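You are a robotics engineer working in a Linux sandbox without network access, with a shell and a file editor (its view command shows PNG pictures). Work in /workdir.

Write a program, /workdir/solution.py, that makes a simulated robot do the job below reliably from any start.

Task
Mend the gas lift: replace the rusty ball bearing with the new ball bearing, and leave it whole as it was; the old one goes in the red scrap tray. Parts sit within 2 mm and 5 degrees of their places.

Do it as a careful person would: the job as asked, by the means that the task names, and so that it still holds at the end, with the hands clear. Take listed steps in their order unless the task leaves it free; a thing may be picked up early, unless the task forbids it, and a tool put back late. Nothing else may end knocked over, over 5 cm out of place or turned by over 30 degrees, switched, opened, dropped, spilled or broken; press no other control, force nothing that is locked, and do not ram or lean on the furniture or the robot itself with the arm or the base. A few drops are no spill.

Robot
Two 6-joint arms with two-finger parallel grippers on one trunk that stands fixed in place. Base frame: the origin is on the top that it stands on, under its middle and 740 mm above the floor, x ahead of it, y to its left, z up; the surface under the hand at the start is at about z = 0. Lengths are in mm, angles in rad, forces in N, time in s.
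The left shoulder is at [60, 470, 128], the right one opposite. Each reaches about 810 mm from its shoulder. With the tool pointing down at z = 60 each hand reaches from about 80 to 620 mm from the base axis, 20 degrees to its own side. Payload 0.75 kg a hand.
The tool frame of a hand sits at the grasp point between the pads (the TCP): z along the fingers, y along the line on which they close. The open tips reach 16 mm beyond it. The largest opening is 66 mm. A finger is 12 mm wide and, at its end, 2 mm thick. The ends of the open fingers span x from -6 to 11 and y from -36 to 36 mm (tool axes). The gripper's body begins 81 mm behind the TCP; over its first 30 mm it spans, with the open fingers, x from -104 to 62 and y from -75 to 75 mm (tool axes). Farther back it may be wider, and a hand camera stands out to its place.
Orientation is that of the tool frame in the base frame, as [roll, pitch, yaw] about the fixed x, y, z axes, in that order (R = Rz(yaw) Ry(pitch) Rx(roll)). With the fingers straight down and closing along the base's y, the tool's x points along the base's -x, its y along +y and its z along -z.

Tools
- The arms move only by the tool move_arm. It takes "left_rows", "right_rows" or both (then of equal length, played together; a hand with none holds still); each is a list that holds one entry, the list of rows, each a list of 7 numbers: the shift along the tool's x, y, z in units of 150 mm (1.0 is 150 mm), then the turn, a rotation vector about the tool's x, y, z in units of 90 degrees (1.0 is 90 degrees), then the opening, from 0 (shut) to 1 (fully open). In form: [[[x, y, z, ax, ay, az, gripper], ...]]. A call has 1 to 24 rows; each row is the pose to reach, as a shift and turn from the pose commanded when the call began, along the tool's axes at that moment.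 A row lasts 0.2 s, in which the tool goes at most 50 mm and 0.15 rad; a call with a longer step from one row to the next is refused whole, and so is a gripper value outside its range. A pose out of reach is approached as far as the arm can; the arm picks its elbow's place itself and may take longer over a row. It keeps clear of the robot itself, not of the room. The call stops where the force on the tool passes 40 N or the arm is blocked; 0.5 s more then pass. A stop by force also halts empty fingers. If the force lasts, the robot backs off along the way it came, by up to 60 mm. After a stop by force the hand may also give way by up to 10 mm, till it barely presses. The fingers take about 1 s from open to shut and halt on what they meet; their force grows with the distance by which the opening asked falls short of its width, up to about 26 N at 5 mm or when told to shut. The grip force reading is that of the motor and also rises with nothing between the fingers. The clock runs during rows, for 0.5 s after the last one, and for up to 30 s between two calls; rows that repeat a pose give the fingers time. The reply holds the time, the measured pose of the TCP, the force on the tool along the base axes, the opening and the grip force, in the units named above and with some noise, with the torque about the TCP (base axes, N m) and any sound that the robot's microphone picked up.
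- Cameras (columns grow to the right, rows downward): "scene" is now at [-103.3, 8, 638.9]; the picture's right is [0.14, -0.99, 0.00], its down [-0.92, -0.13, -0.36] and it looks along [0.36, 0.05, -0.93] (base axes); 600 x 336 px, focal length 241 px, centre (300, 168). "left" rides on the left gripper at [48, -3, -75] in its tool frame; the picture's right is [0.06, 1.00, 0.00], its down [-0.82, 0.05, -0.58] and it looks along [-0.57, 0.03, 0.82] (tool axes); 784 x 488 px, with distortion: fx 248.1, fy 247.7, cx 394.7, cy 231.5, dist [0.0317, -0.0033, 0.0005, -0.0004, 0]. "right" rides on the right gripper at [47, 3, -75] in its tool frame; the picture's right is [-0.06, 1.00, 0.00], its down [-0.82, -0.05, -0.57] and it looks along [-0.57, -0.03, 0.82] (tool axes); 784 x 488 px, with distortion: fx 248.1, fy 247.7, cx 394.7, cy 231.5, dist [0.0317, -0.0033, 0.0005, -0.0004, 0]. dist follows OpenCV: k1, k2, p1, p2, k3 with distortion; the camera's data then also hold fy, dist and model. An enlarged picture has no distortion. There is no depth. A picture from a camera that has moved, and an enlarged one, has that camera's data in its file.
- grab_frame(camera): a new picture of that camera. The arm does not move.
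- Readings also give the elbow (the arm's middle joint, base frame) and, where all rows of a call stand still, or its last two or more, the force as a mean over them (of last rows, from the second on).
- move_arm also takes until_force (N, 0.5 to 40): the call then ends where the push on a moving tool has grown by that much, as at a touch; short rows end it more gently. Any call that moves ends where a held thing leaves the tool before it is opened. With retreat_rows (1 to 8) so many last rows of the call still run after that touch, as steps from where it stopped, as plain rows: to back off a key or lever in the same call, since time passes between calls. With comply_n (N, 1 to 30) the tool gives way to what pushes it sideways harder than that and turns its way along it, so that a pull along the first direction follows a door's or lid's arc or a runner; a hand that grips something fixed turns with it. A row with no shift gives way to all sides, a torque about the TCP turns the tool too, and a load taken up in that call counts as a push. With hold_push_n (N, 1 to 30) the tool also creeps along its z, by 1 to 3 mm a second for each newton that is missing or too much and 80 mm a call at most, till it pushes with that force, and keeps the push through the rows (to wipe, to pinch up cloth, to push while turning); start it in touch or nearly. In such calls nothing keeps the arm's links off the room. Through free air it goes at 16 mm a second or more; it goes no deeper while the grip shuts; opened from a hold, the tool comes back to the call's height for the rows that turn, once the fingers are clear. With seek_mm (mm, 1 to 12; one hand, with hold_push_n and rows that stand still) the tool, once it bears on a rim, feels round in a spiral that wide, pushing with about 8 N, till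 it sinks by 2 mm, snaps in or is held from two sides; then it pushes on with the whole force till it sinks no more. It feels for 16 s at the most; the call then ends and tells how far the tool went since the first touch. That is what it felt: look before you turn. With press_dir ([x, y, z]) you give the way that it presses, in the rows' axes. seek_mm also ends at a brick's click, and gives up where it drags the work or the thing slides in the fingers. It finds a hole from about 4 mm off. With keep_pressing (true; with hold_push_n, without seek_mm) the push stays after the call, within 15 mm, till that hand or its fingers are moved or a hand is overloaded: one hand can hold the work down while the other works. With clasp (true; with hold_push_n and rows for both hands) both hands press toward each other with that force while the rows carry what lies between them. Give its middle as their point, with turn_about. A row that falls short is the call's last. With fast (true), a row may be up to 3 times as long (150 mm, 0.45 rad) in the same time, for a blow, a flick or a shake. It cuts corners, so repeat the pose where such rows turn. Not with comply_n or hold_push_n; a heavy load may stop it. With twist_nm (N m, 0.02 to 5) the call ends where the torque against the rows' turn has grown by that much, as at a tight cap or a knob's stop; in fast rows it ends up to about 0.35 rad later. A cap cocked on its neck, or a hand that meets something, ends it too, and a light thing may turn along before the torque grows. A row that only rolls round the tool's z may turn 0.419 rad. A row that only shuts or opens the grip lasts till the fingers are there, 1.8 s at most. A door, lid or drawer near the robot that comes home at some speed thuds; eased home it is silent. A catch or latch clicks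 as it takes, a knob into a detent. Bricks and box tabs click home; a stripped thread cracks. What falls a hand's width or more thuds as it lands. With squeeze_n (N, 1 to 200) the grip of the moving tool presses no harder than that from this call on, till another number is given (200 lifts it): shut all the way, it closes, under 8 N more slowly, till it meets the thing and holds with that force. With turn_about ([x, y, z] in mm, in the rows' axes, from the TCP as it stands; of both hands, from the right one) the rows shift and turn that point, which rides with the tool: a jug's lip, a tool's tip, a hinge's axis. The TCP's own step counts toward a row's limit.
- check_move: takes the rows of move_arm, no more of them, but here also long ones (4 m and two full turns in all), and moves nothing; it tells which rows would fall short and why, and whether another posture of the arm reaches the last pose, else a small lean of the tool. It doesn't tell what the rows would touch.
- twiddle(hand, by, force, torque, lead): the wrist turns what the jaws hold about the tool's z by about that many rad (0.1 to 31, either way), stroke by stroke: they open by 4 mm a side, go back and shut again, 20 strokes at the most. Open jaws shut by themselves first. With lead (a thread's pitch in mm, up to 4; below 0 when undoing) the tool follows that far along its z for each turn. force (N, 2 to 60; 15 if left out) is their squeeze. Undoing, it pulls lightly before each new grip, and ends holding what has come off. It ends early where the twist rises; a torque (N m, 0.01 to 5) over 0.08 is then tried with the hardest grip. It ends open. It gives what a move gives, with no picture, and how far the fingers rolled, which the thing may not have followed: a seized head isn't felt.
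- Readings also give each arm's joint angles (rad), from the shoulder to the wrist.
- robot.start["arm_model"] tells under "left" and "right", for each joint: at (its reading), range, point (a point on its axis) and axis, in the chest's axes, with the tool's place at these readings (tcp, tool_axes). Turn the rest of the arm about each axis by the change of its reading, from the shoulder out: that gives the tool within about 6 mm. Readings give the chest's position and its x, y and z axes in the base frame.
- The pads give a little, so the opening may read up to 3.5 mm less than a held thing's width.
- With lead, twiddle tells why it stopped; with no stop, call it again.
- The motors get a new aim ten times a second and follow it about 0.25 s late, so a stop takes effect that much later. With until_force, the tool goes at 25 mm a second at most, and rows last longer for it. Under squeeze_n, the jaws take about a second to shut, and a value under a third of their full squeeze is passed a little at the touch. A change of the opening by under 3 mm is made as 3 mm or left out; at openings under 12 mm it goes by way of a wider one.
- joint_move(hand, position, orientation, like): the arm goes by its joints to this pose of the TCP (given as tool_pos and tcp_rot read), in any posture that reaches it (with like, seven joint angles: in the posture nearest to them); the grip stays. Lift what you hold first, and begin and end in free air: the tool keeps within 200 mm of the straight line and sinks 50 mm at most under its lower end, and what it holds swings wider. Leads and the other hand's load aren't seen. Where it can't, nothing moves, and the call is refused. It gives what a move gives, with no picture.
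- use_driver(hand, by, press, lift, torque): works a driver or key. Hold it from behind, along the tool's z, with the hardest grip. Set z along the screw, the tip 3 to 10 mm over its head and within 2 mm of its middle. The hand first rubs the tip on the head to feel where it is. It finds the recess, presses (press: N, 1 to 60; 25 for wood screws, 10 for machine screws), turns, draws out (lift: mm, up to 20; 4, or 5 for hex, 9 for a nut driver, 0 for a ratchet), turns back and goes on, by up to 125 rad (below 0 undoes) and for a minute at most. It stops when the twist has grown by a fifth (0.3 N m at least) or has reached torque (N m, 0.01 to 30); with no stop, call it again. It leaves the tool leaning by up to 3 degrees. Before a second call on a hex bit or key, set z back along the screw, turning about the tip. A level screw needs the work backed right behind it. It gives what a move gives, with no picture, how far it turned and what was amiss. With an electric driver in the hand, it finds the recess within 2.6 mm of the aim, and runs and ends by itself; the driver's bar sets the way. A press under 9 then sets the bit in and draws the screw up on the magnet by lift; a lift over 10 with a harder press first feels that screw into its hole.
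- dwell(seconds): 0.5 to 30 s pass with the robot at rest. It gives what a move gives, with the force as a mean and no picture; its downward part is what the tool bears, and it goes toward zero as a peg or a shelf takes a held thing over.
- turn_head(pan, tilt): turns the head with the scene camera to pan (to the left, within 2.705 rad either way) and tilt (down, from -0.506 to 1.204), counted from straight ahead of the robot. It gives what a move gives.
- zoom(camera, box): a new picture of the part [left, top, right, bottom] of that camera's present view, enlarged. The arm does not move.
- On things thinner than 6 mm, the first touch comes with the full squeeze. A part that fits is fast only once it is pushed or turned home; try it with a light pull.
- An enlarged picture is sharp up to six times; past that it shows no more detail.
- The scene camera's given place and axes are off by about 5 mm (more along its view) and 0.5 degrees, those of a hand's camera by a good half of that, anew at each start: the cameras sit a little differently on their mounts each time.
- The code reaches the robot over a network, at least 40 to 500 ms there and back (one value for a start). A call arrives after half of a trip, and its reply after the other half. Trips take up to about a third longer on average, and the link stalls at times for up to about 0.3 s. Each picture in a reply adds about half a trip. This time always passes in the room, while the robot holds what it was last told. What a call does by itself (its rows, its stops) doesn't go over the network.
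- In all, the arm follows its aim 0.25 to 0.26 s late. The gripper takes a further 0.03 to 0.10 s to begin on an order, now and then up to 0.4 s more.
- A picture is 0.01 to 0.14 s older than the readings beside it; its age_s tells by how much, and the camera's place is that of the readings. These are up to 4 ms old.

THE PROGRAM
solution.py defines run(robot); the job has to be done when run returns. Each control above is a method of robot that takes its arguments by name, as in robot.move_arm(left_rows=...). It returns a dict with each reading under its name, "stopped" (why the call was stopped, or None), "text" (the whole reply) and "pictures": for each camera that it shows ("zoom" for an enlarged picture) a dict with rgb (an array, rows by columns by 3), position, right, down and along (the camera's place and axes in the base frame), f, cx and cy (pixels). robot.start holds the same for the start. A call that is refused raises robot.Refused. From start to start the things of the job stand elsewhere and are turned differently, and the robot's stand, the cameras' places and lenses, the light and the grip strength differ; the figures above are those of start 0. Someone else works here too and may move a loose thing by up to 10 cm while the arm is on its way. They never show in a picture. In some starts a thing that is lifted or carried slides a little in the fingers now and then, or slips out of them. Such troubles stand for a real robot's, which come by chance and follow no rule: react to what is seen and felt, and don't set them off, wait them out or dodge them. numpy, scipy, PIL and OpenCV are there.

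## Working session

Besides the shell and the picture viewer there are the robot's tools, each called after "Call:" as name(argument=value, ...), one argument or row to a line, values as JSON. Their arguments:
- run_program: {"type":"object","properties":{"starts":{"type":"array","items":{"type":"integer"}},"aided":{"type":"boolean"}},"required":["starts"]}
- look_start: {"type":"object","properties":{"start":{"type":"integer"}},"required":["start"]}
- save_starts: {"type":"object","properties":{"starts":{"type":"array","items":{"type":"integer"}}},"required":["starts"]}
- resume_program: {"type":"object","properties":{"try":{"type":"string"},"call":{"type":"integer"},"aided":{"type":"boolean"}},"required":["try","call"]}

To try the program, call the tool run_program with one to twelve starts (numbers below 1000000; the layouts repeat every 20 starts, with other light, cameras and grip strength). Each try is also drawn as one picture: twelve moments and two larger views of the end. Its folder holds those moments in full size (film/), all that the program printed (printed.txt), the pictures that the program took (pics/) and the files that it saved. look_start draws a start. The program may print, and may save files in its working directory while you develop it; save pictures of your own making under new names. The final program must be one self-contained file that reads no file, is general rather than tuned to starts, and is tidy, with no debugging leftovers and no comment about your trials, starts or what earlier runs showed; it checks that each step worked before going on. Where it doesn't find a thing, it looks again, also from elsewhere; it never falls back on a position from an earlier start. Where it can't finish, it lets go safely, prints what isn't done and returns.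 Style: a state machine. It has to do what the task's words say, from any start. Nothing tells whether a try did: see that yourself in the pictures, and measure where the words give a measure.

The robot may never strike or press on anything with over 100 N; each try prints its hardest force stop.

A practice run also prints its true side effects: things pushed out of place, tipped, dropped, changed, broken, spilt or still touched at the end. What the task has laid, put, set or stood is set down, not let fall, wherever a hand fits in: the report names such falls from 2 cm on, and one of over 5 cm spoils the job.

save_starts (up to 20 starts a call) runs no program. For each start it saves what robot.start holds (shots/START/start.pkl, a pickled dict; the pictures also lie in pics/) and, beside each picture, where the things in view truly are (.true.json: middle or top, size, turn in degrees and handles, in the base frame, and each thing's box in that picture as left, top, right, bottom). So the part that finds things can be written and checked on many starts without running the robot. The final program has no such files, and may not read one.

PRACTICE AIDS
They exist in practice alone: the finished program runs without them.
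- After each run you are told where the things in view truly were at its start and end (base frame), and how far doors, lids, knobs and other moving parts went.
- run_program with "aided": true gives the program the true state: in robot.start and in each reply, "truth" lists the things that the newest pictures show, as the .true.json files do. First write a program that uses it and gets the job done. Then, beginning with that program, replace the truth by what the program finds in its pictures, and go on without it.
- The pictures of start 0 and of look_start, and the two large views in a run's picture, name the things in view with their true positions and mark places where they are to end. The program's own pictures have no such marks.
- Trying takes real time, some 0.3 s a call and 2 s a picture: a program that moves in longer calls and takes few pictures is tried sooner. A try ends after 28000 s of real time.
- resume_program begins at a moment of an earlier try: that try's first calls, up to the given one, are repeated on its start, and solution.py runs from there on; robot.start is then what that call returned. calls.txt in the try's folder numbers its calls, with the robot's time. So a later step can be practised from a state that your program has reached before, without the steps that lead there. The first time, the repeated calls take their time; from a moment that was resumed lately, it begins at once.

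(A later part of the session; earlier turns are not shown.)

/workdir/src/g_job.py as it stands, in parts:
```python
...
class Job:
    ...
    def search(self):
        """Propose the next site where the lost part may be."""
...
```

Call:
run_program(
  starts=[0,1,2,3,4,5],
  aided=true,
)

```text
start 0: the program ran to its end; ended at 151 s after 68 calls; force stops 0; side effects: none; picture: runs/022_start0/film.png
truly, at the start (base frame, mm): gas lift stand middle [18.0, -153.0, 79.0], turned -79.0 degrees; new ball bearing middle [98.0, 134.0, 27.0], turned -90.0 degrees; lift column middle [18.0, -153.0, 88.0], turned -79.0 degrees; brass end washer middle [18.0, -153.0, 143.0], turned -79.0 degrees; retaining cap middle [18.0, -153.0, 156.0], turned -79.0 degrees; scrap tray top [127.0, 281.0, 4.0], turned -87.0 degrees; red scrap tray middle [127.0, 281.0, 18.0], turned -87.0 degrees
truly, at the end (base frame, mm): gas lift stand middle [18.0, -153.0, 79.0], turned -79.0 degrees; new ball bearing middle [98.0, 134.0, 27.0], turned -90.0 degrees; lift column middle [18.0, -153.0, 88.0], turned -79.0 degrees; brass end washer middle [18.0, -153.0, 143.0], turned -79.0 degrees; retaining cap middle [251.0, 55.0, 11.0], turned -67.0 degrees; scrap tray top [127.0, 281.0, 4.0], turned -87.0 degrees; red scrap tray middle [127.0, 281.0, 18.0], turned -87.0 degrees
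Trouble in CARRY: injected
Trouble in NEXT: there is no way to move the retaining cap
Trouble in NEXT: there is no way to move the retaining cap
Trouble in NEXT: there is no way to move the retaining cap
Not done: not in place on the gas lift: new bearing, retaining cap.
Not done: the rusty bearing is not in the scrap tray. real 323 s

start 1: the program ran to its end; ended at 255 s after 157 calls; force stops 0; side effects: none; picture: runs/022_start1/film.png
truly, at the start (base frame, mm): gas lift stand middle [204.0, -151.0, 79.0], turned -124.0 degrees; new ball bearing middle [204.0, 125.0, 27.0], turned -89.0 degrees; lift column middle [204.0, -151.0, 88.0], turned -124.0 degrees; brass end washer middle [204.0, -151.0, 143.0], turned -124.0 degrees; retaining cap middle [204.0, -151.0, 156.0], turned -124.0 degrees; scrap tray top [236.0, 268.0, 4.0], turned -87.0 degrees; gas lift leaflet middle [473.0, 53.0, 133.0], turned -94.0 degrees; red scrap tray middle [236.0, 268.0, 18.0], turned -87.0 degrees; bearing board middle [255.0, 76.0, 14.0], turned -89.0 degrees
truly, at the end (base frame, mm): gas lift stand middle [204.0, -151.0, 79.0], turned -124.0 degrees; new ball bearing middle [204.0, 125.0, 27.0], turned -89.0 degrees; lift column middle [204.0, -152.0, 88.0], turned -124.0 degrees; brass end washer middle [238.0, 71.0, 15.0], turned 51.0 degrees; retaining cap middle [254.0, 10.0, 21.0], turned 36.0 degrees; scrap tray top [236.0, 268.0, 4.0], turned -87.0 degrees; bearing board middle [255.0, 76.0, 14.0], turned -89.0 degrees; red scrap tray middle [236.0, 268.0, 18.0], turned -87.0 degrees; gas lift leaflet middle [473.0, 53.0, 133.0], turned -94.0 degrees
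Trouble in CARRY: injected
Trouble in CARRY: row 1 steps farther than a row can; nothing moved
INJECT bra [227.74 -59.93 133.47]
Trouble in CARRY: injected
Trouble in CARRY: row 1 steps farther than a row can; nothing moved
RECOVERED real 378 s

start 2: the program ran to its end; ended at 218 s after 203 calls; force stops 0; side effects: none; picture: runs/022_start2/film.png
truly, at the start (base frame, mm): gas lift stand middle [104.0, -193.0, 79.0], turned -129.0 degrees; new ball bearing middle [152.0, 75.0, 27.0], turned -92.0 degrees; lift column middle [104.0, -193.0, 88.0], turned -129.0 degrees; brass end washer middle [104.0, -193.0, 143.0], turned -129.0 degrees; retaining cap middle [104.0, -193.0, 156.0], turned -129.0 degrees; scrap tray top [180.0, 228.0, 4.0], turned -96.0 degrees; gas lift leaflet middle [415.0, -28.0, 133.0], turned -88.0 degrees; red scrap tray middle [180.0, 228.0, 18.0], turned -96.0 degrees
truly, at the end (base frame, mm): gas lift stand middle [104.0, -193.0, 79.0], turned -129.0 degrees; new ball bearing middle [152.0, 75.0, 27.0], turned -92.0 degrees; lift column middle [104.0, -193.0, 88.0], turned -129.0 degrees; brass end washer middle [186.0, 16.0, 15.0], turned -134.0 degrees; retaining cap middle [198.0, -43.0, 21.0], turned 172.0 degrees; scrap tray top [180.0, 228.0, 4.0], turned -96.0 degrees; bearing board middle [200.0, 23.0, 14.0], turned -92.0 degrees; red scrap tray middle [180.0, 228.0, 18.0], turned -96.0 degrees; gas lift leaflet middle [415.0, -28.0, 133.0], turned -88.0 degrees
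INJECT ret [175.62 -78.61 101.69]
Trouble in CARRY: injected
Trouble in NEXT: there is no way to move the retaining cap
INJECT bra [ 110.55 -193.45  186.27]
Trouble in CARRY: injected
RECOVERED real 439 s

start 3: the program ran to its end; ended at 947 s after 1070 calls; force stops 0; side effects: lift column is still touched; picture: runs/022_start3/film.png
truly, at the start (base frame, mm): gas lift stand middle [108.0, -266.0, 79.0], turned -79.0 degrees; new ball bearing middle [155.0, 64.0, 27.0], turned -90.0 degrees; lift column middle [108.0, -266.0, 88.0], turned -79.0 degrees; brass end washer middle [108.0, -266.0, 143.0], turned -79.0 degrees; retaining cap middle [108.0, -266.0, 156.0], turned -79.0 degrees; scrap tray top [159.0, 233.0, 4.0], turned -75.0 degrees; red scrap tray middle [159.0, 233.0, 18.0], turned -75.0 degrees
truly, at the end (base frame, mm): gas lift stand middle [108.0, -266.0, 79.0], turned -79.0 degrees; rod bumper middle [108.0, -266.0, 107.0], turned -79.0 degrees; new ball bearing middle [155.0, 64.0, 27.0], turned -90.0 degrees; bright race washer middle [108.0, -266.0, 134.0], turned -80.0 degrees; lift column middle [269.0, -413.0, 44.0], turned -74.0 degrees; brass end washer middle [189.0, 8.0, 15.0], turned -93.0 degrees; retaining cap middle [206.0, -51.0, 21.0], turned -83.0 degrees; scrap tray top [159.0, 233.0, 4.0], turned -75.0 degrees; gas lift leaflet middle [422.0, -29.0, 133.0], turned -91.0 degrees; red scrap tray middle [159.0, 233.0, 18.0], turned -75.0 degrees; bearing board middle [206.0, 15.0, 14.0], turned -90.0 degrees
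INJECT bra [173.51 -53.86  92.08]
Trouble in CARRY: injected
INJECT col [ 171.97 -259.84  273.97]
Trouble in CARRY: injected
Traceback (most recent call last):
TimeoutError: dev limit real 1100 s

start 4: the program ran to its end; ended at 290 s after 199 calls; force stops 0; side effects: none; picture: runs/022_start4/film.png
truly, at the start (base frame, mm): gas lift stand middle [267.0, -285.0, 79.0], turned -111.0 degrees; new ball bearing middle [191.0, 12.0, 27.0], turned -83.0 degrees; lift column middle [267.0, -285.0, 88.0], turned -111.0 degrees; brass end washer middle [267.0, -285.0, 143.0], turned -111.0 degrees; retaining cap middle [267.0, -285.0, 156.0], turned -111.0 degrees; scrap tray top [227.0, 173.0, 4.0], turned -88.0 degrees; gas lift leaflet middle [470.0, -72.0, 133.0], turned -90.0 degrees
truly, at the end (base frame, mm): gas lift stand middle [267.0, -285.0, 79.0], turned -111.0 degrees; rod bumper middle [267.0, -285.0, 107.0], turned -111.0 degrees; new ball bearing middle [191.0, 12.0, 27.0], turned -83.0 degrees; bright race washer middle [183.0, -50.0, 15.0], turned -124.0 degrees; lift column middle [122.0, -239.0, 53.0], turned -75.0 degrees; brass end washer middle [232.0, -38.0, 15.0], turned -82.0 degrees; retaining cap middle [254.0, -96.0, 21.0], turned -87.0 degrees; scrap tray top [227.0, 173.0, 4.0], turned -88.0 degrees; bearing board middle [246.0, -32.0, 14.0], turned -83.0 degrees; red scrap tray middle [227.0, 173.0, 18.0], turned -88.0 degrees; gas lift leaflet middle [470.0, -72.0, 133.0], turned -90.0 degrees
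INJECT col [ 138.71 -253.56  171.74]
Trouble in CARRY: injected
INJECT bri [ 237.73 -209.56  152.9 ]
Trouble in CARRY: injected
RECOVERED real 457 s

start 5: the program ran to its end; ended at 333 s after 302 calls; force stops 0; side effects: none; picture: runs/022_start5/film.png
truly, at the start (base frame, mm): gas lift stand middle [162.0, -215.0, 79.0], turned -91.0 degrees; new ball bearing middle [148.0, 26.0, 27.0], turned -90.0 degrees; lift column middle [162.0, -215.0, 88.0], turned -91.0 degrees; brass end washer middle [162.0, -215.0, 143.0], turned -91.0 degrees; retaining cap middle [162.0, -215.0, 156.0], turned -91.0 degrees; scrap tray top [109.0, 229.0, 4.0], turned -63.0 degrees; red scrap tray middle [109.0, 229.0, 18.0], turned -63.0 degrees
truly, at the end (base frame, mm): gas lift stand middle [162.0, -215.0, 79.0], turned -91.0 degrees; rod bumper middle [163.0, -215.0, 107.0], turned -91.0 degrees; dark race washer middle [163.0, -215.0, 121.0], turned -91.0 degrees; new ball bearing middle [148.0, 26.0, 27.0], turned -90.0 degrees; bright race washer middle [187.0, -35.0, 15.0], turned -75.0 degrees; lift column middle [253.0, -356.0, 53.0], turned -126.0 degrees; brass end washer middle [12.0, -213.0, 3.0], turned -52.0 degrees; retaining cap middle [199.0, -89.0, 21.0], turned -88.0 degrees; rusty ball bearing middle [332.0, -397.0, 5.0], turned -134.0 degrees; scrap tray top [109.0, 229.0, 4.0], turned -63.0 degrees; gas lift leaflet middle [414.0, -45.0, 133.0], turned -90.0 degrees; bearing board middle [198.0, -24.0, 14.0], turned -90.0 degrees; red scrap tray middle [109.0, 229.0, 18.0], turned -63.0 degrees
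Trouble in CARRY: injected
INJECT bri [ 177.72 -108.73  117.63]
Trouble in CARRY: injected
INJECT rus [ 157.71 -152.11  166.02]
Trouble in CARRY: injected
RECOVERED real 478 s
```

```bash
cd /workdir && cat > dev/sum2.py <<'E'
import sys,re,glob
for d in sorted(glob.glob(f'/workdir/runs/{sys.argv[1]}*'),key=lambda d:int(d.split('start')[1])):
    if len(sys.argv)>3 and d.split('start')[1] not in sys.argv[3:]: continue
    out=[];st='';on=False;ns=0
    for l in open(d+'/log.txt'):
        l=re.sub(' +',' ',l.strip()); l=re.sub(r'(\d)\.\d*(?=[ \]])',r'\1',l) if not l.startswith('fit#') else l
        if l.startswith('=='): w=l.split(); st=w[1][:4]+'@'+w[-1]; continue
        if l.startswith(('INJECT','Trouble')): on=True
        if not on: continue
        if l.startswith('fit#') and ' P:' in l:
            sh=float(re.search(r'share (\S+)',l)[1]); n=int(re.search(r' n (\d+)',l)[1])
            if (n>1 and sh>.35) or (sh<.5 and not st.startswith('sear')): out.append(st+' '+re.sub(r'(\d)\.\d*(?=[ \]])',r'\1',l.split(' ')[0][3:]+' %.2f| '%sh+l.split(' at ')[1].split(' n ')[0]))
        elif l.startswith('PLAN'):
            out.append(st+' '+l[5:].split(' cpu')[0].replace('tilt ','t').replace('heading ','h').replace('lean ','L'))
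            if len(re.findall('lean 0',l))==2 and 'from' in l and out[-2].startswith('x'): on=False
        elif l.startswith('TRUTH'):
            t='T '+l[l.index('['):]
            if t not in out: out.append(t)
        elif l.startswith(('INJECT','Trouble','RECOV','Not','Time')) and 'injected' not in l: out.append(l[:90])
    print('##',d.split('/')[-1],len(out)); print('\n'.join('  '+o.replace('[ ','[') for o in out[:int(sys.argv[2])]))
E
python3 dev/sum2.py 022 13 0 1 2; python3 dev/sum2.py 022 30 3 | tail -19; grep -m1 -B5 'row 1 steps' runs/022_start1/log.txt | sed 's/  */ /g' | cut -c1-150
```

```text
## 022_start0 14
  INJECT ret [53 -133 194]
  T [18.0, -154.0, 156] 0 [147.0, 165]
  insp@36 #18 0.00| [28 -156 166 ] lean 0
  T [251.0, 55.0, 11] 90 [-3.0, 25]
  sear@39 #19 0.57| [268 54 3] lean 94
  insp@48 #21 0.67| [247 45 6] lean 96
  insp@48 #23 0.66| [247 46 6] lean 96
  Trouble in NEXT: there is no way to move the retaining cap
  insp@57 #25 0.66| [247 45 6] lean 96
  Trouble in NEXT: there is no way to move the retaining cap
  insp@62 #27 0.66| [246 46 8] lean 97
  Trouble in NEXT: there is no way to move the retaining cap
  Not done: not in place on the gas lift: new bearing, retaining cap.
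## 022_start1 17
  INJECT ret [234 -87 164]
  sear@37 #16 0.89| [233 -89 23] lean 0
  T [224.0, -81.0, 25] 0 [16.0, 34]
  insp@39 #18 0.90| [231 -89 33] lean 0
  insp@39 #20 0.88| [231 -89 33] lean 0
  next@45 right t30 h-150 from [231 -89 32 ] L0 to [256 3 30 ] L0 board
  Trouble in CARRY: row 1 steps farther than a row can; nothing moved
  T [254.0, 10.0, 21] 0 [12.0, 30]
  next@86 right t5 h0 from [211 -160 146 ] L0 to [241 62 17 ] L0 board
  INJECT bra [227 -59 133]
  sear@107 #35 0.86| [222 -59 3] lean 0
  T [218.0, -52.0, 3] 0 [0.0, 5]
  insp@109 #37 0.91| [225 -60 3] lean 0
## 022_start2 18
  INJECT ret [175 -78 101]
  sear@37 #16 0.89| [177 -120 16] lean 0
  T [173.0, -118.0, 9] 180 [0.0, 18]
  insp@39 #17 0.84| [178 -121 -0] lean 180
  insp@39 #18 0.84| [178 -120 -0] lean 180
  Trouble in NEXT: there is no way to move the retaining cap
  insp@116 #19 0.84| [178 -121 18] lean 0
  insp@116 #20 0.84| [178 -121 18] lean 0
  next@120 right t-0 h-15 from [178 -121 18 ] L0 to [197 -43 30 ] L0 board
  T [198.0, -43.0, 21] 180 [12.0, 30]
  next@150 right t-0 h0 from [110 -196 146 ] L0 to [184 17 17 ] L0 board
  INJECT bra [110 -193 186]
  T [104.0, -193.0, 143] 0 [141.0, 146]
  sear@152 #47 0.75| [331 -282 16 ] lean 88
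  sear@152 #48 0.62| [68 -470 17] lean 80
  sear@152 #49 0.61| [51 -446 43] lean 80
  insp@154 #50 0.61| [229 -264 19] lean 92
  insp@154 #51 0.53| [333 -279 28] lean 91
  insp@154 #52 0.62| [334 -279 23] lean 89
  next@160 right t5 h-48 from [334 -279 26] L89 to [330 -395 23] L90 None
  next@180 right t5 h-49 from [332 -275 23] L95 to [330 -395 23] L90 None
  insp@218 #58 0.70| [327 -394 25] lean 90
  T [267.0, -413.0, 25] 90 [-2.0, 52]
  next@221 right t-40 h0 from [327 -394 23] L90 to [330 -395 23] L90 None
  insp@262 #63 0.69| [326 -400 21] lean 90
  T [265.0, -416.0, 25] 90 [-2.0, 52]
  next@265 right t-40 h-1 from [326 -400 23] L90 to [330 -395 23] L90 None
  insp@306 #68 0.68| [328 -399 19] lean 90
  T [268.0, -415.0, 25] 90 [-1.0, 51]
  next@309 right t-40 h-1 from [328 -399 23] L90 to [330 -395 23] L90 None
  insp@349 #73 0.69| [327 -398 20 ] lean 90
  T [266.0, -413.0, 24] 90 [0.0, 48]
 miss [ 0.11 -0.25 0.57] 2
 66 mv r 2 [ -2.99 0.36 -12.1 ] -> [217.3, -78.2, 53.5] F [0.7, 0.7, -3.8] o 20.7 
 miss [ 0.01 -1.35 0.17] 2
== carry retaining call 66
 67 mv r 24 [ -50.81 -3.68 -106.05] -> [217.0, -73.8, 176.0] F [1.8, 7.4, 2.0] o 20.7 
Trouble in CARRY: row 1 steps farther than a row can; nothing moved
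```

```bash
cd /workdir && cat build.sh && wc -l src/*.py && cat dev/ed.py && cat dev/drop.json
```

```text
#!/bin/bash
# build.sh [clean | SCENARIO_FILE]
cd /workdir; cat src/*.py > solution.py
if [ "$1" != clean ]; then [ -n "$1" ] && cat "$1" >> solution.py; cat dev/debug.py >> solution.py; fi
python3 -c "import ast;ast.parse(open('solution.py').read())"
  110 src/a_geometry.py
  223 src/b_vision.py
  287 src/c_things.py
  378 src/d_hand.py
   83 src/e_head.py
  150 src/f_plan.py
  507 src/g_job.py
 1738 total
def sub(f,a,b):
    f='/workdir/'+f; s=open(f).read(); assert s.count(a)==1,(f,a,s.count(a)); open(f,'w').write(s.replace(a,b))
def cut(f,a,b,new):
    f='/workdir/'+f; s=open(f).read(); assert s.count(a)==1,(f,a,s.count(a)); i=s.index(a); j=s.index(b,i+1); open(f,'w').write(s[:i]+new+s[j:])
A,B,C,D,H,P,J=['src/'+n+'.py' for n in('a_geometry','b_vision','c_things','d_hand','e_head','f_plan','g_job')]
{"0":[["ret",0.3],["bra",0.3]],"1":[["ret",0.55],["bra",0.5]],"2":[["ret",0.8],["bra",0.15]],"3":[["bra",0.8],["col",0.5]],"4":[["col",0.9],["bri",0.4]],"5":[["bra",0.4],["bri",0.6],["rus",0.4]]}
```

```bash
cd /workdir && cat src/g_job.py
```

```text
# ---------------------------------------------------------------- the job

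GOOD, POOR = 0.6, 0.42            # scores at which a part is clearly, and just, recognised
TILE = np.array([70.0, 130.0])    # half the patch of table that one picture of a search covers
MOST_TROUBLES, MOST_STEPS = 15, 300


class State(Enum):
    SURVEY = auto()
    NEXT = auto()
    APPROACH = auto()
    GRASP = auto()
    LIFT = auto()
    CARRY = auto()
    LINE_UP = auto()
    SET_DOWN = auto()
    INSPECT = auto()
    SEARCH = auto()
    RECOVER = auto()
    FINISH = auto()
    GIVE_UP = auto()
    END = auto()


class Job:
    """The state machine. Each state is a method that returns the next one."""

    def __init__(self, robot):
        self.robot = robot
        self.kit = Kit()
        self.head = Head(robot)
        self.hands = [Hand(robot, name, self.kit) for name in ("right", "left")]
        self.hands[0].other, self.hands[1].other = self.hands[::-1]
        self.planner = Planner(self.kit, self.head, self.hands)
        self.hand = self.hands[0]   # the hand at work
        self.part = None            # the part being dealt with
        self.move = None            # and what is planned for it
        self.last_place = None      # where it was last known to be
        self.leads = None           # the sites that a search still proposes
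        self.surveyed = False       # whether the fixtures' places can be trusted
        self.rechecked = []         # the parts that were looked at again at the end
        self.troubles = []          # the states that went wrong, and how

    def run(self):
        state, steps = State.SURVEY, 0
        while state is not State.END:
            steps += 1
            if steps > MOST_STEPS or len(self.troubles) > MOST_TROUBLES:
                state = State.GIVE_UP
            try:
                state = getattr(self, state.name.lower())()
            except (Trouble, self.robot.Refused) as trouble:
                print(f"Trouble in {state.name}: {trouble}")
                self.troubles.append((state, trouble))
                state = State.END if state is State.GIVE_UP else State.RECOVER

    # ---- states

    def survey(self):
        """Find the fixtures with the head, and calibrate the hands' cameras."""
        kit, right = self.kit, self.hands[0]
        self.rest()
        missing = list(kit.fixtures)
        for pan, tilt in HEAD_POSES:
            self.head.overview(pan, tilt)
            missing = [fixture for fixture in missing if not self.place_fixture(fixture)]
            if not missing:
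                break
        else:
            raise Misplaced(f"the {missing[0].name} is nowhere to be seen")
        if pan:
            self.head.overview(*HEAD_POSES[0])
        if kit.easel is None:
            kit.easel = self.head.find_easel(kit.board)
            right.wall = self.head.find_wall(right.shoulder)
            self.last_place = kit.board.pose.p
            for part in kit.parts:
                part.site = None if part is kit.new else kit.rod_site(part)
        for hand in self.hands:
            self.calibrate(hand)
        self.surveyed = True
        return State.NEXT

    def next(self):
        """Decide which part to move, with which hand, and where to."""
        if not self.surveyed:
            return State.SURVEY
        lost = [part for part in self.kit.parts if part.site is None]
        self.part = lost[0] if lost else self.kit.next_part()
        if lost:
            return State.SEARCH
        if self.part is None:
            return State.FINISH
        self.move = self.planner.plan(self.part)
        if self.move is None:
            raise Trouble(f"there is no way to move the {self.part.name}")
        self.hand = self.move.hand
        return State.APPROACH

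    def approach(self):
        """Hover over the part and make sure that it lies as planned."""
        hand, part, planned = self.hand, self.part, self.part.site
        hand.refer_to(planned.fixture)
        hand.grip = min(2 * part.radius + part.play, FULL_OPENING)
        hand.travel(self.grasp_pose(planned.pose, HOVER))
        site = self.locate(planned, thorough=False)
        if site is None:
            raise Trouble(f"the {part.name} is not where it was")
        part.site = site
        as_planned = site.is_near(planned) and hand.cramped(self.grasp_pose(site.pose), part) < 1
        return State.GRASP if as_planned else State.NEXT

    def grasp(self):
        """Look again from close by, go down round the part and close the fingers."""
        hand, part, site = self.hand, self.part, self.part.site
        hand.steer(self.grasp_pose(site.pose, 8), tolerance=1.5)
        view = hand.mask(hand.look(site.pose(part.hull(6))))
        turning, sinking = 0.05 if site.lean else 1e-4, 0.5 if site.fixture else 2
        seen, score = part.recognise(view, [site.pose], lattice((4, 4, 0), 0.5),
                                     [turning] * 3 + [1, 1, sinking], self.rod_above(site.pose))
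        if score < POOR:
            raise Trouble(f"the {part.name} is no longer there")
        tool = self.grasp_pose(seen)
        hand.steer(tool.shifted(3 * UP), tolerance=0.8)
        hand.steer(tool, tolerance=0.8, tries=2)
        hand.set_opening(0)
        if abs(hand.opening - 2 * part.radius + 1) > 3.5:
            raise Trouble(f"the fingers missed the {part.name}")
        hold = hand.pose.inverse() * seen
        hand.held, hand.hold = part, hold.shifted([0, -hold.p[1], 0])
        part.site = None
        return State.LIFT

    def lift(self):
        """Raise the part straight up, off the rod if it is on it."""
        hand, part, kit = self.hand, self.part, self.kit
        self.measure_hold()
        start, foot = hand.pose, hand.pose(self.in_tool(part.foot))
        on_rod = norm((foot - kit.stand.pose.p)[:2]) < 12 and foot[2] < ROD_TOP + 8
        if on_rod and part is kit.column:
            site = kit.rod_site(part)
            self.slide(site, [z for z in (60, 85, 100) if z > foot[2]], part.middle)
            self.sight(site)
            self.measure_hold()
            if hand.hold.p[2] > TIP_Z - part.depth / 2:   # it has slid down: take it anew
                self.move.target = site
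                return State.SET_DOWN
            self.slide(site, [z for z in (100, 112, 124, 136, 150, 170) if z > foot[2]], part.foot)
        else:
            rise = ROD_TOP + 12 - foot[2] if on_rod else 20
            for height in np.linspace(0, rise, int(rise / 15) + 2)[1:]:
                hand.steer(start.shifted(height * UP), tolerance=1.5, tries=2)
        return State.CARRY

    def carry(self):
        site = self.move.target
        self.hand.refer_to(site.fixture)
        self.hand.travel(self.placing_pose(site, self.planner.threading(self.part, site) + HOVER))
        return State.LINE_UP

    def line_up(self):
        """Bring the part exactly over its site."""
        part, site = self.part, self.move.target
        self.measure_hold()
        view, aligned = self.sight(site)
        if site.fixture and not aligned:
            raise Misplaced(f"the {site.fixture.name} is not where it was")
        if site.on_rod:
            self.thread(site)
        elif site.fixture is self.kit.tray or view.is_plain(site.pose(part.foot), part.radius + 6):
            self.hand.steer(self.placing_pose(site, 12 if site.fixture else 20), tolerance=2)
        else:
            self.planner.taken.append(site.pose.p)
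            raise Trouble(f"something lies where the {part.name} was to wait")
        return State.SET_DOWN

    def set_down(self):
        """Lower the part till it bears, and only then let go."""
        hand, part, site = self.hand, self.part, self.move.target
        hand.heard = ""
        gap = self.lower(site)
        if site.on_rod and part is self.kit.cap:
            self.snap_on(site, gap)
        elif site.on_rod and gap > 3:
            raise Trouble(f"the {part.name} does not go down the rod")
        hand.held, part.site, part.fallen = None, site, site.lean > UPRIGHT
        hand.set_opening(2 * part.radius + 12)
        hand.rise(part.depth + 25)
        return State.INSPECT

    def inspect(self):
        """Look at the part from above and note how it lies, or that it is not there."""
        part, thorough = self.part, self.part.fallen or self.leads is not None
        for _ in range(3):
            assumed = part.site
            self.hand = self.viewer(assumed)
            self.hand.refer_to(assumed.fixture)
            self.hand.grip = FULL_OPENING
            self.hand.travel(self.planner.viewing_pose(self.hand, part, assumed))
            self.last_place, part.site = assumed.pose.p, self.locate(assumed, thorough)
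            if part.site is None:
                return State.NEXT
            if part.site.is_near(assumed):
                break
        self.leads = None
        return State.NEXT

    def search(self):
        """Propose the next site where the lost part may be."""
        self.leads = self.leads or self.find_leads(self.last_place)
        self.part.site = next(self.leads, None)
        if self.part.site is None:
            self.leads = None
            raise Trouble(f"the {self.part.name} is nowhere to be seen")
        return State.INSPECT

    def recover(self):
        """Get clear after a trouble, and find out how things stand."""
        hand, part = self.hand, self.part
        state, trouble = self.troubles[-1]
        if (state in (State.SURVEY, State.NEXT, State.SEARCH)
                and [state for state, _ in self.troubles[-3:]] == [state] * 3):
            return State.GIVE_UP
        self.surveyed &= not isinstance(trouble, Misplaced)
        if isinstance(trouble, Dropped):
            hand.held, part.fallen, self.last_place = None, True, hand.pose.p
            self.robot.dwell(seconds=2)
        if hand.held:
            sites = [site for sites in self.planner.parking(hand, part) for site in sites
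                     if self.surveyed or not site.fixture]
            self.move.target = self.planner.site_for(hand, part, hand.hold, sites)
            return State.LIFT if self.move.target else State.GIVE_UP
        if not hand.resting:
            hand.set_opening(hand.grip or 2 * part.radius + part.play)
            hand.rise(max(30, 150 - hand.pose.p[2]))
        if self.surveyed and state is State.INSPECT and not part.site.on_rod:
            part.site = None
        return State.INSPECT if self.surveyed and part and part.site else State.NEXT

    def finish(self):
        """Take the hands away, and see that the old bearing and the cap are still in place."""
        self.rest()
        for part in (self.kit.rusty, self.kit.cap):
            view = self.head.look(part.site.pose(part.hull(25)))
            _, score = part.recognise(view, [part.site.pose], lattice((15, 15, 0), 1),
                                      [1e-4] * 3 + [2] * 3)
            if score < POOR and part not in self.rechecked:
                self.part = part
                self.rechecked.append(part)
                return State.INSPECT
        print("Done: the new bearing is in, the gas lift is whole, the rusty one is in the tray.")
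        return State.END

    def give_up(self):
        """Say what is not done, set down what is held, and take the hand away."""
        hand, kit = self.hand, self.kit
        missing = [part.name for part in kit.wanted if part not in kit.stack() or part.fallen]
        if missing:
            print("Not done: not in place on the gas lift: " + ", ".join(missing) + ".")
        if not kit.is_scrapped():
            print("Not done: the rusty bearing is not in the scrap tray.")
        if hand.held:
            hand.play([hand.aim.shifted(-hand.aim.p[2] * UP)], pace=5, until_force=10)
            hand.held = None
        if not hand.resting:
            hand.set_opening(FULL_OPENING)
            hand.rise(max(30, 150 - hand.pose.p[2]))
            self.rest()
        return State.END

    # ---- moving

    def rest(self):
        for hand in self.hands:
            hand.rest()

    def viewer(self, site):
        """The hand at work if it can look down on a site, else the nearest."""
        if not site.on_rod and tilt_of(self.hand.over(site.pose.p + 80 * UP)) < PLAIN_TILTS[1]:
            return self.hand
        return self.planner.nearest_first(site.pose.p)[0]

    def in_tool(self, point):
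        """A point of the held part, in the tool frame."""
        return self.hand.hold(point)

    def grasp_pose(self, pose, gap=None):
        """The tool's pose for taking the part from a pose, or with the fingertips a gap above it."""
        planned = self.move.source.pose
        tool = Pose(swing(planned.axis, pose.axis), pose.p) * self.move.tool.shifted(-planned.p)
        if gap is None:
            return tool
        tips = tool(finger(1, 0)[1:4])[:, 2].min()
        return tool.shifted((pose(self.part.hull())[:, 2].max() + gap - tips) * UP)

    def placing_pose(self, site, gap):
        return self.planner.placing_pose(self.hand, self.hand.hold, site).shifted(gap * UP)

    def slide(self, site, heights, point):
        """Take the part's foot through these heights, keeping a point of it on the rod's axis."""
        for height in heights:
            self.hand.steer(self.placing_pose(site, height - self.part.seat), self.in_tool(point),
                            tries=3)

    def thread(self, site):
        """Centre the part just over the tip of the rod; guide the column over the washers too."""
        hand, part = self.hand, self.part
        self.slide(site, [ROD_TOP + 5], part.foot)
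        if not self.measure_hold():
            raise Trouble(f"the {part.name} does not show in the fingers")
        self.sight(site)
        hand.steer(self.placing_pose(site, ROD_TOP + 3 - part.seat), self.in_tool(part.foot))
        if part is self.kit.column:
            self.slide(site, [142, 120, 100, 80], part.middle)
            self.slide(site, [62], np.zeros(3))

    def gap(self, site):
        """How far the held part is above a site."""
        return self.hand.pose(self.hand.hold.p)[2] - site.pose.p[2]

    def lower(self, site):
        """Lower the part till it bears; returns how far above its site it then is."""
        point, gap = self.in_tool(self.part.middle), self.gap(site)
        for force in (6, 9, 12, 12):
            beyond = 10 if site.fixture else 20
            met = self.hand.press(self.placing_pose(site, -beyond), point, force)
            gap, before = self.gap(site), gap
            if site.fixture and gap < 1.2:
                break
            # The joints' friction can end a press just after its start.
            confirmed = before - gap < 1 and force > 6
            if met and not site.on_rod and (confirmed or (before - gap > 6 and not site.fixture)):
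                break
        return gap

    def snap_on(self, site, gap):
        """Push the cap till it is heard to snap, or seen to be home after a hard push."""
        hand = self.hand
        for force in (26, 34):
            if "snap" in hand.heard or gap > ROD_TOP - self.part.seat - 2:
                break
            hand.press(self.placing_pose(site, -22), self.in_tool(self.part.foot), force)
        if "snap" not in hand.heard and not (self.measure_hold() and self.gap(site) < 1):
            raise Trouble("the cap does not snap on")

    # ---- looking

    def calibrate(self, hand):
        """Let a hand's camera find its fingertips, against another background if need be."""
        for heading in (0.5, -0.5, 1.0):
            if hand.calibrated or hand.calibrate():
                return
            hand.travel(hand.over(hand.shoulder + REST, heading))
        raise Misplaced(f"the {hand.name} camera does not make out its fingertips")

    def place_fixture(self, fixture):
        """Find a fixture with the head; what lies on it has moved with it."""
        pose = self.head.find_fixture(fixture)
        if pose is None:
            return False
        for part in self.kit.parts:
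            if part.site and part.site.fixture is fixture:
                part.site.pose = pose * fixture.pose.inverse() * part.site.pose
        for hand in self.hands:
            hand.offsets.pop(fixture, None)
        fixture.pose = pose
        return True

    def sight(self, site):
        """Align the hand with a site's fixture; returns a close picture, and whether it worked."""
        hand, kit, fixture = self.hand, self.kit, site.fixture
        share = 0
        if fixture:
            wide = hand.mask(hand.look(fixture.pose(fixture.corners(30))))
            if fixture in hand.offsets:
                pose, share = fit([wide], fixture.shape, fixture.pose,
                                  [0.02, 0.02, 0.04, 10, 10, 5], [30, 20, 10, 4, 2])
            if share < 0.7:
                guesses = [fixture.pose.shifted(shift) for shift in lattice((30, 30, 0), 15)]
                pose, share = best_fit([wide], fixture.shape, guesses, [0.07] * 3 + [20] * 3,
                                       [25, 15, 8, 4, 2])
            if share > 0.6:
                hand.align(fixture, pose, [wide])
        detail = site.pose(self.part.hull(6 if site.on_rod else 28))
        if site.on_rod:
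            rings = [hoop(kit.stack()[-1].radius + 6, z) for z in (120, ROD_TOP + 8)]
            detail = np.vstack([fixture.pose(np.vstack(rings)), detail[detail[:, 2] > 120]])
        close = hand.mask(hand.look(detail))
        if site.on_rod and share > 0.6:
            pose, _ = fit([wide, close], kit.stand_shape, fixture.pose, [0.006] * 3 + [2] * 3,
                          [2, 1.2, 0.8, 0.5])
            hand.align(fixture, pose, [close])
        return close, share > 0.6

    def rod_above(self, pose):
        """How far the rod stands out of the part in this pose."""
        return (ROD_TOP - pose.p[2]) * (norm((pose.p - self.kit.stand.pose.p)[:2]) < 5)

    def locate(self, site, thorough):
        """Look for the part at a site, or near it; returns where it truly is, or None."""
        part, kit = self.part, self.kit
        view, aligned = self.sight(site)
        if site.on_rod and not aligned:
            raise Misplaced("the stand is not where it was")
        step, score = part.radius / 12, 0
        if not thorough:
            turning = 0.1 if site.lean else 1e-4
            shifts = lattice((12, 12, 4 if aligned else 8), (step / 1.5, step / 1.5, 4))
            pose, score = part.recognise(view, [site.pose],
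                                         lattice((1.5, 1.5, 3), 0.5) if site.on_rod else shifts,
                                         [turning] * 3 + [1, 1, 2], self.rod_above(site.pose))
        if score < GOOD:
            found = self.along_rod(view) if site.on_rod else self.near(view, site.pose(part.middle), 26)
            pose, score = found if not score or found[1] > score + 0.05 else (pose, score)
        if score < POOR:
            return None
        if site.on_rod:
            seated = kit.rod_site(part)
            if abs(pose.p[2] - seated.pose.p[2]) < 3 and angle_between(pose.axis, UP) < UPRIGHT:
                return seated
            part.fallen = True
            return Site(pose, kit.stand, on_rod=True)
        found = kit.loose_site(part, pose, exact=aligned and part.is_ring)
        if not aligned:
            self.hand.offset = self.hand.offset + (found.pose.p[2] - pose.p[2]) * UP
        return found

    def along_rod(self, view):
        """Recognise the part anywhere between its seat and the tip of the rod."""
        part = self.part
        half = (ROD_TOP - part.seat) / 2
        pose = self.kit.rod_site(part, part.seat + half).pose
        axes = [UP] + [axis for lean in (0.15, 0.3) * part.is_ring
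                       for axis in hoop(np.sin(lean), np.cos(lean), 8)]
        return part.recognise(view, [Pose(swing(UP, axis), pose.p) for axis in axes],
                              lattice((3, 3, half + 4), (0.75, 0.75, 1.5)), [1e-4] * 3 + [1, 1, 2])

    def near(self, view, point, span):
        """Recognise the part lying in any way within a span of a point."""
        part, point = self.part, point * [1, 1, 0]
        floors = self.kit.ground(point + lattice((span, span, 0), 4), 0, part)
        top = floors[floors < 25].max(initial=0)
        step = part.radius / 9
        poses = [part.resting(axis, point + top / 2 * UP) for axis in part.axes()]
        return part.recognise(view, poses, lattice((span, span, top / 2 + 4), (step, step, 6)),
                              [1e-4] * 3 + [2, 2, 4])

    def measure_hold(self):
        """Measure how the part lies in the fingers; False if it does not show."""
        hand, part = self.hand, self.part
        rod = self.rod_above(hand.pose * hand.hold)
        view = hand.mask(hand.look((hand.pose * hand.hold)(part.hull(8))), held=False)
        view.pose = hand.pose.inverse() * view.pose
        spread = [0.02, 0.04, 0.01, 1, 1, 1]
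        hold, score = part.recognise(view, [hand.hold], lattice((3, 1, 4), 0.5), spread, rod)
        if score < GOOD:
            pad = Pose(p=[PAD_X, 0, TIP_Z - part.depth / 2])
            poses = [pad * Pose(turn([0, angle, 0])) * pad.inverse() * hand.hold
                     for angle in (0, -0.15, 0.15, -0.3, 0.3, -0.45, 0.45)]
            found = part.recognise(view, poses, lattice((8, 1, 10), 1), spread, rod)
            hold, score = found if found[1] > score + 0.05 else (hold, score)
        if score > POOR:
            hand.hold = hold
        return score > POOR

    def find_leads(self, place):
        """Sites where the lost part may be: on the rod, in the head's view, in the hands' view."""
        part, kit = self.part, self.kit
        on_tip = kit.rod_site(part, ROD_TOP)
        by_the_rod = norm((place - on_tip.pose.p)[:2]) < 60
        if by_the_rod:
            yield on_tip
        tiles = TABLE + lattice((*4 * TILE, 0), (*2 * TILE, 1))
        tiles = tiles[np.argsort(norm((tiles - place)[:, :2]))]
        half = TILE + max(2 * part.radius, part.height / 2)
        for by_hand, tile in product((False, True), tiles):
            view = self.view_of(tile, half, by_hand)
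            if view is None:
                continue
            spots = part.spots(view, tile, half)
            found = [self.near(view, spot, part.height / 3 + 8)
                     for spot in spots[kit.ground(spots, 0) < 25][:3]]
            for pose, score in sorted(found, key=lambda result: -result[1]):
                if score > POOR:
                    yield kit.loose_site(part, pose)
        if not by_the_rod and part.fallen:
            yield on_tip

    def view_of(self, middle, half, by_hand):
        """A picture of a patch of the table; None if the hand cannot get over it."""
        corners = middle + lattice((*half, 0), (*half, 1))
        if not by_hand:
            self.rest()
            return self.head.look(corners)
        hand = self.planner.nearest_first(middle)[0]
        point = middle + 230 * UP - 50 * unit((middle - hand.shoulder) * [1, 1, 0])
        point[:2] *= max(1, (TRUNK + 20) / norm(point[:2]))
        pose = hand.cleared(hand.over(point), 40)
        if not hand.reaches([pose]):
            return None
        self.hand, hand.grip = hand, FULL_OPENING
        hand.travel(pose)
        return hand.mask(hand.look(corners))


def run(robot):
    Job(robot).run()
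```

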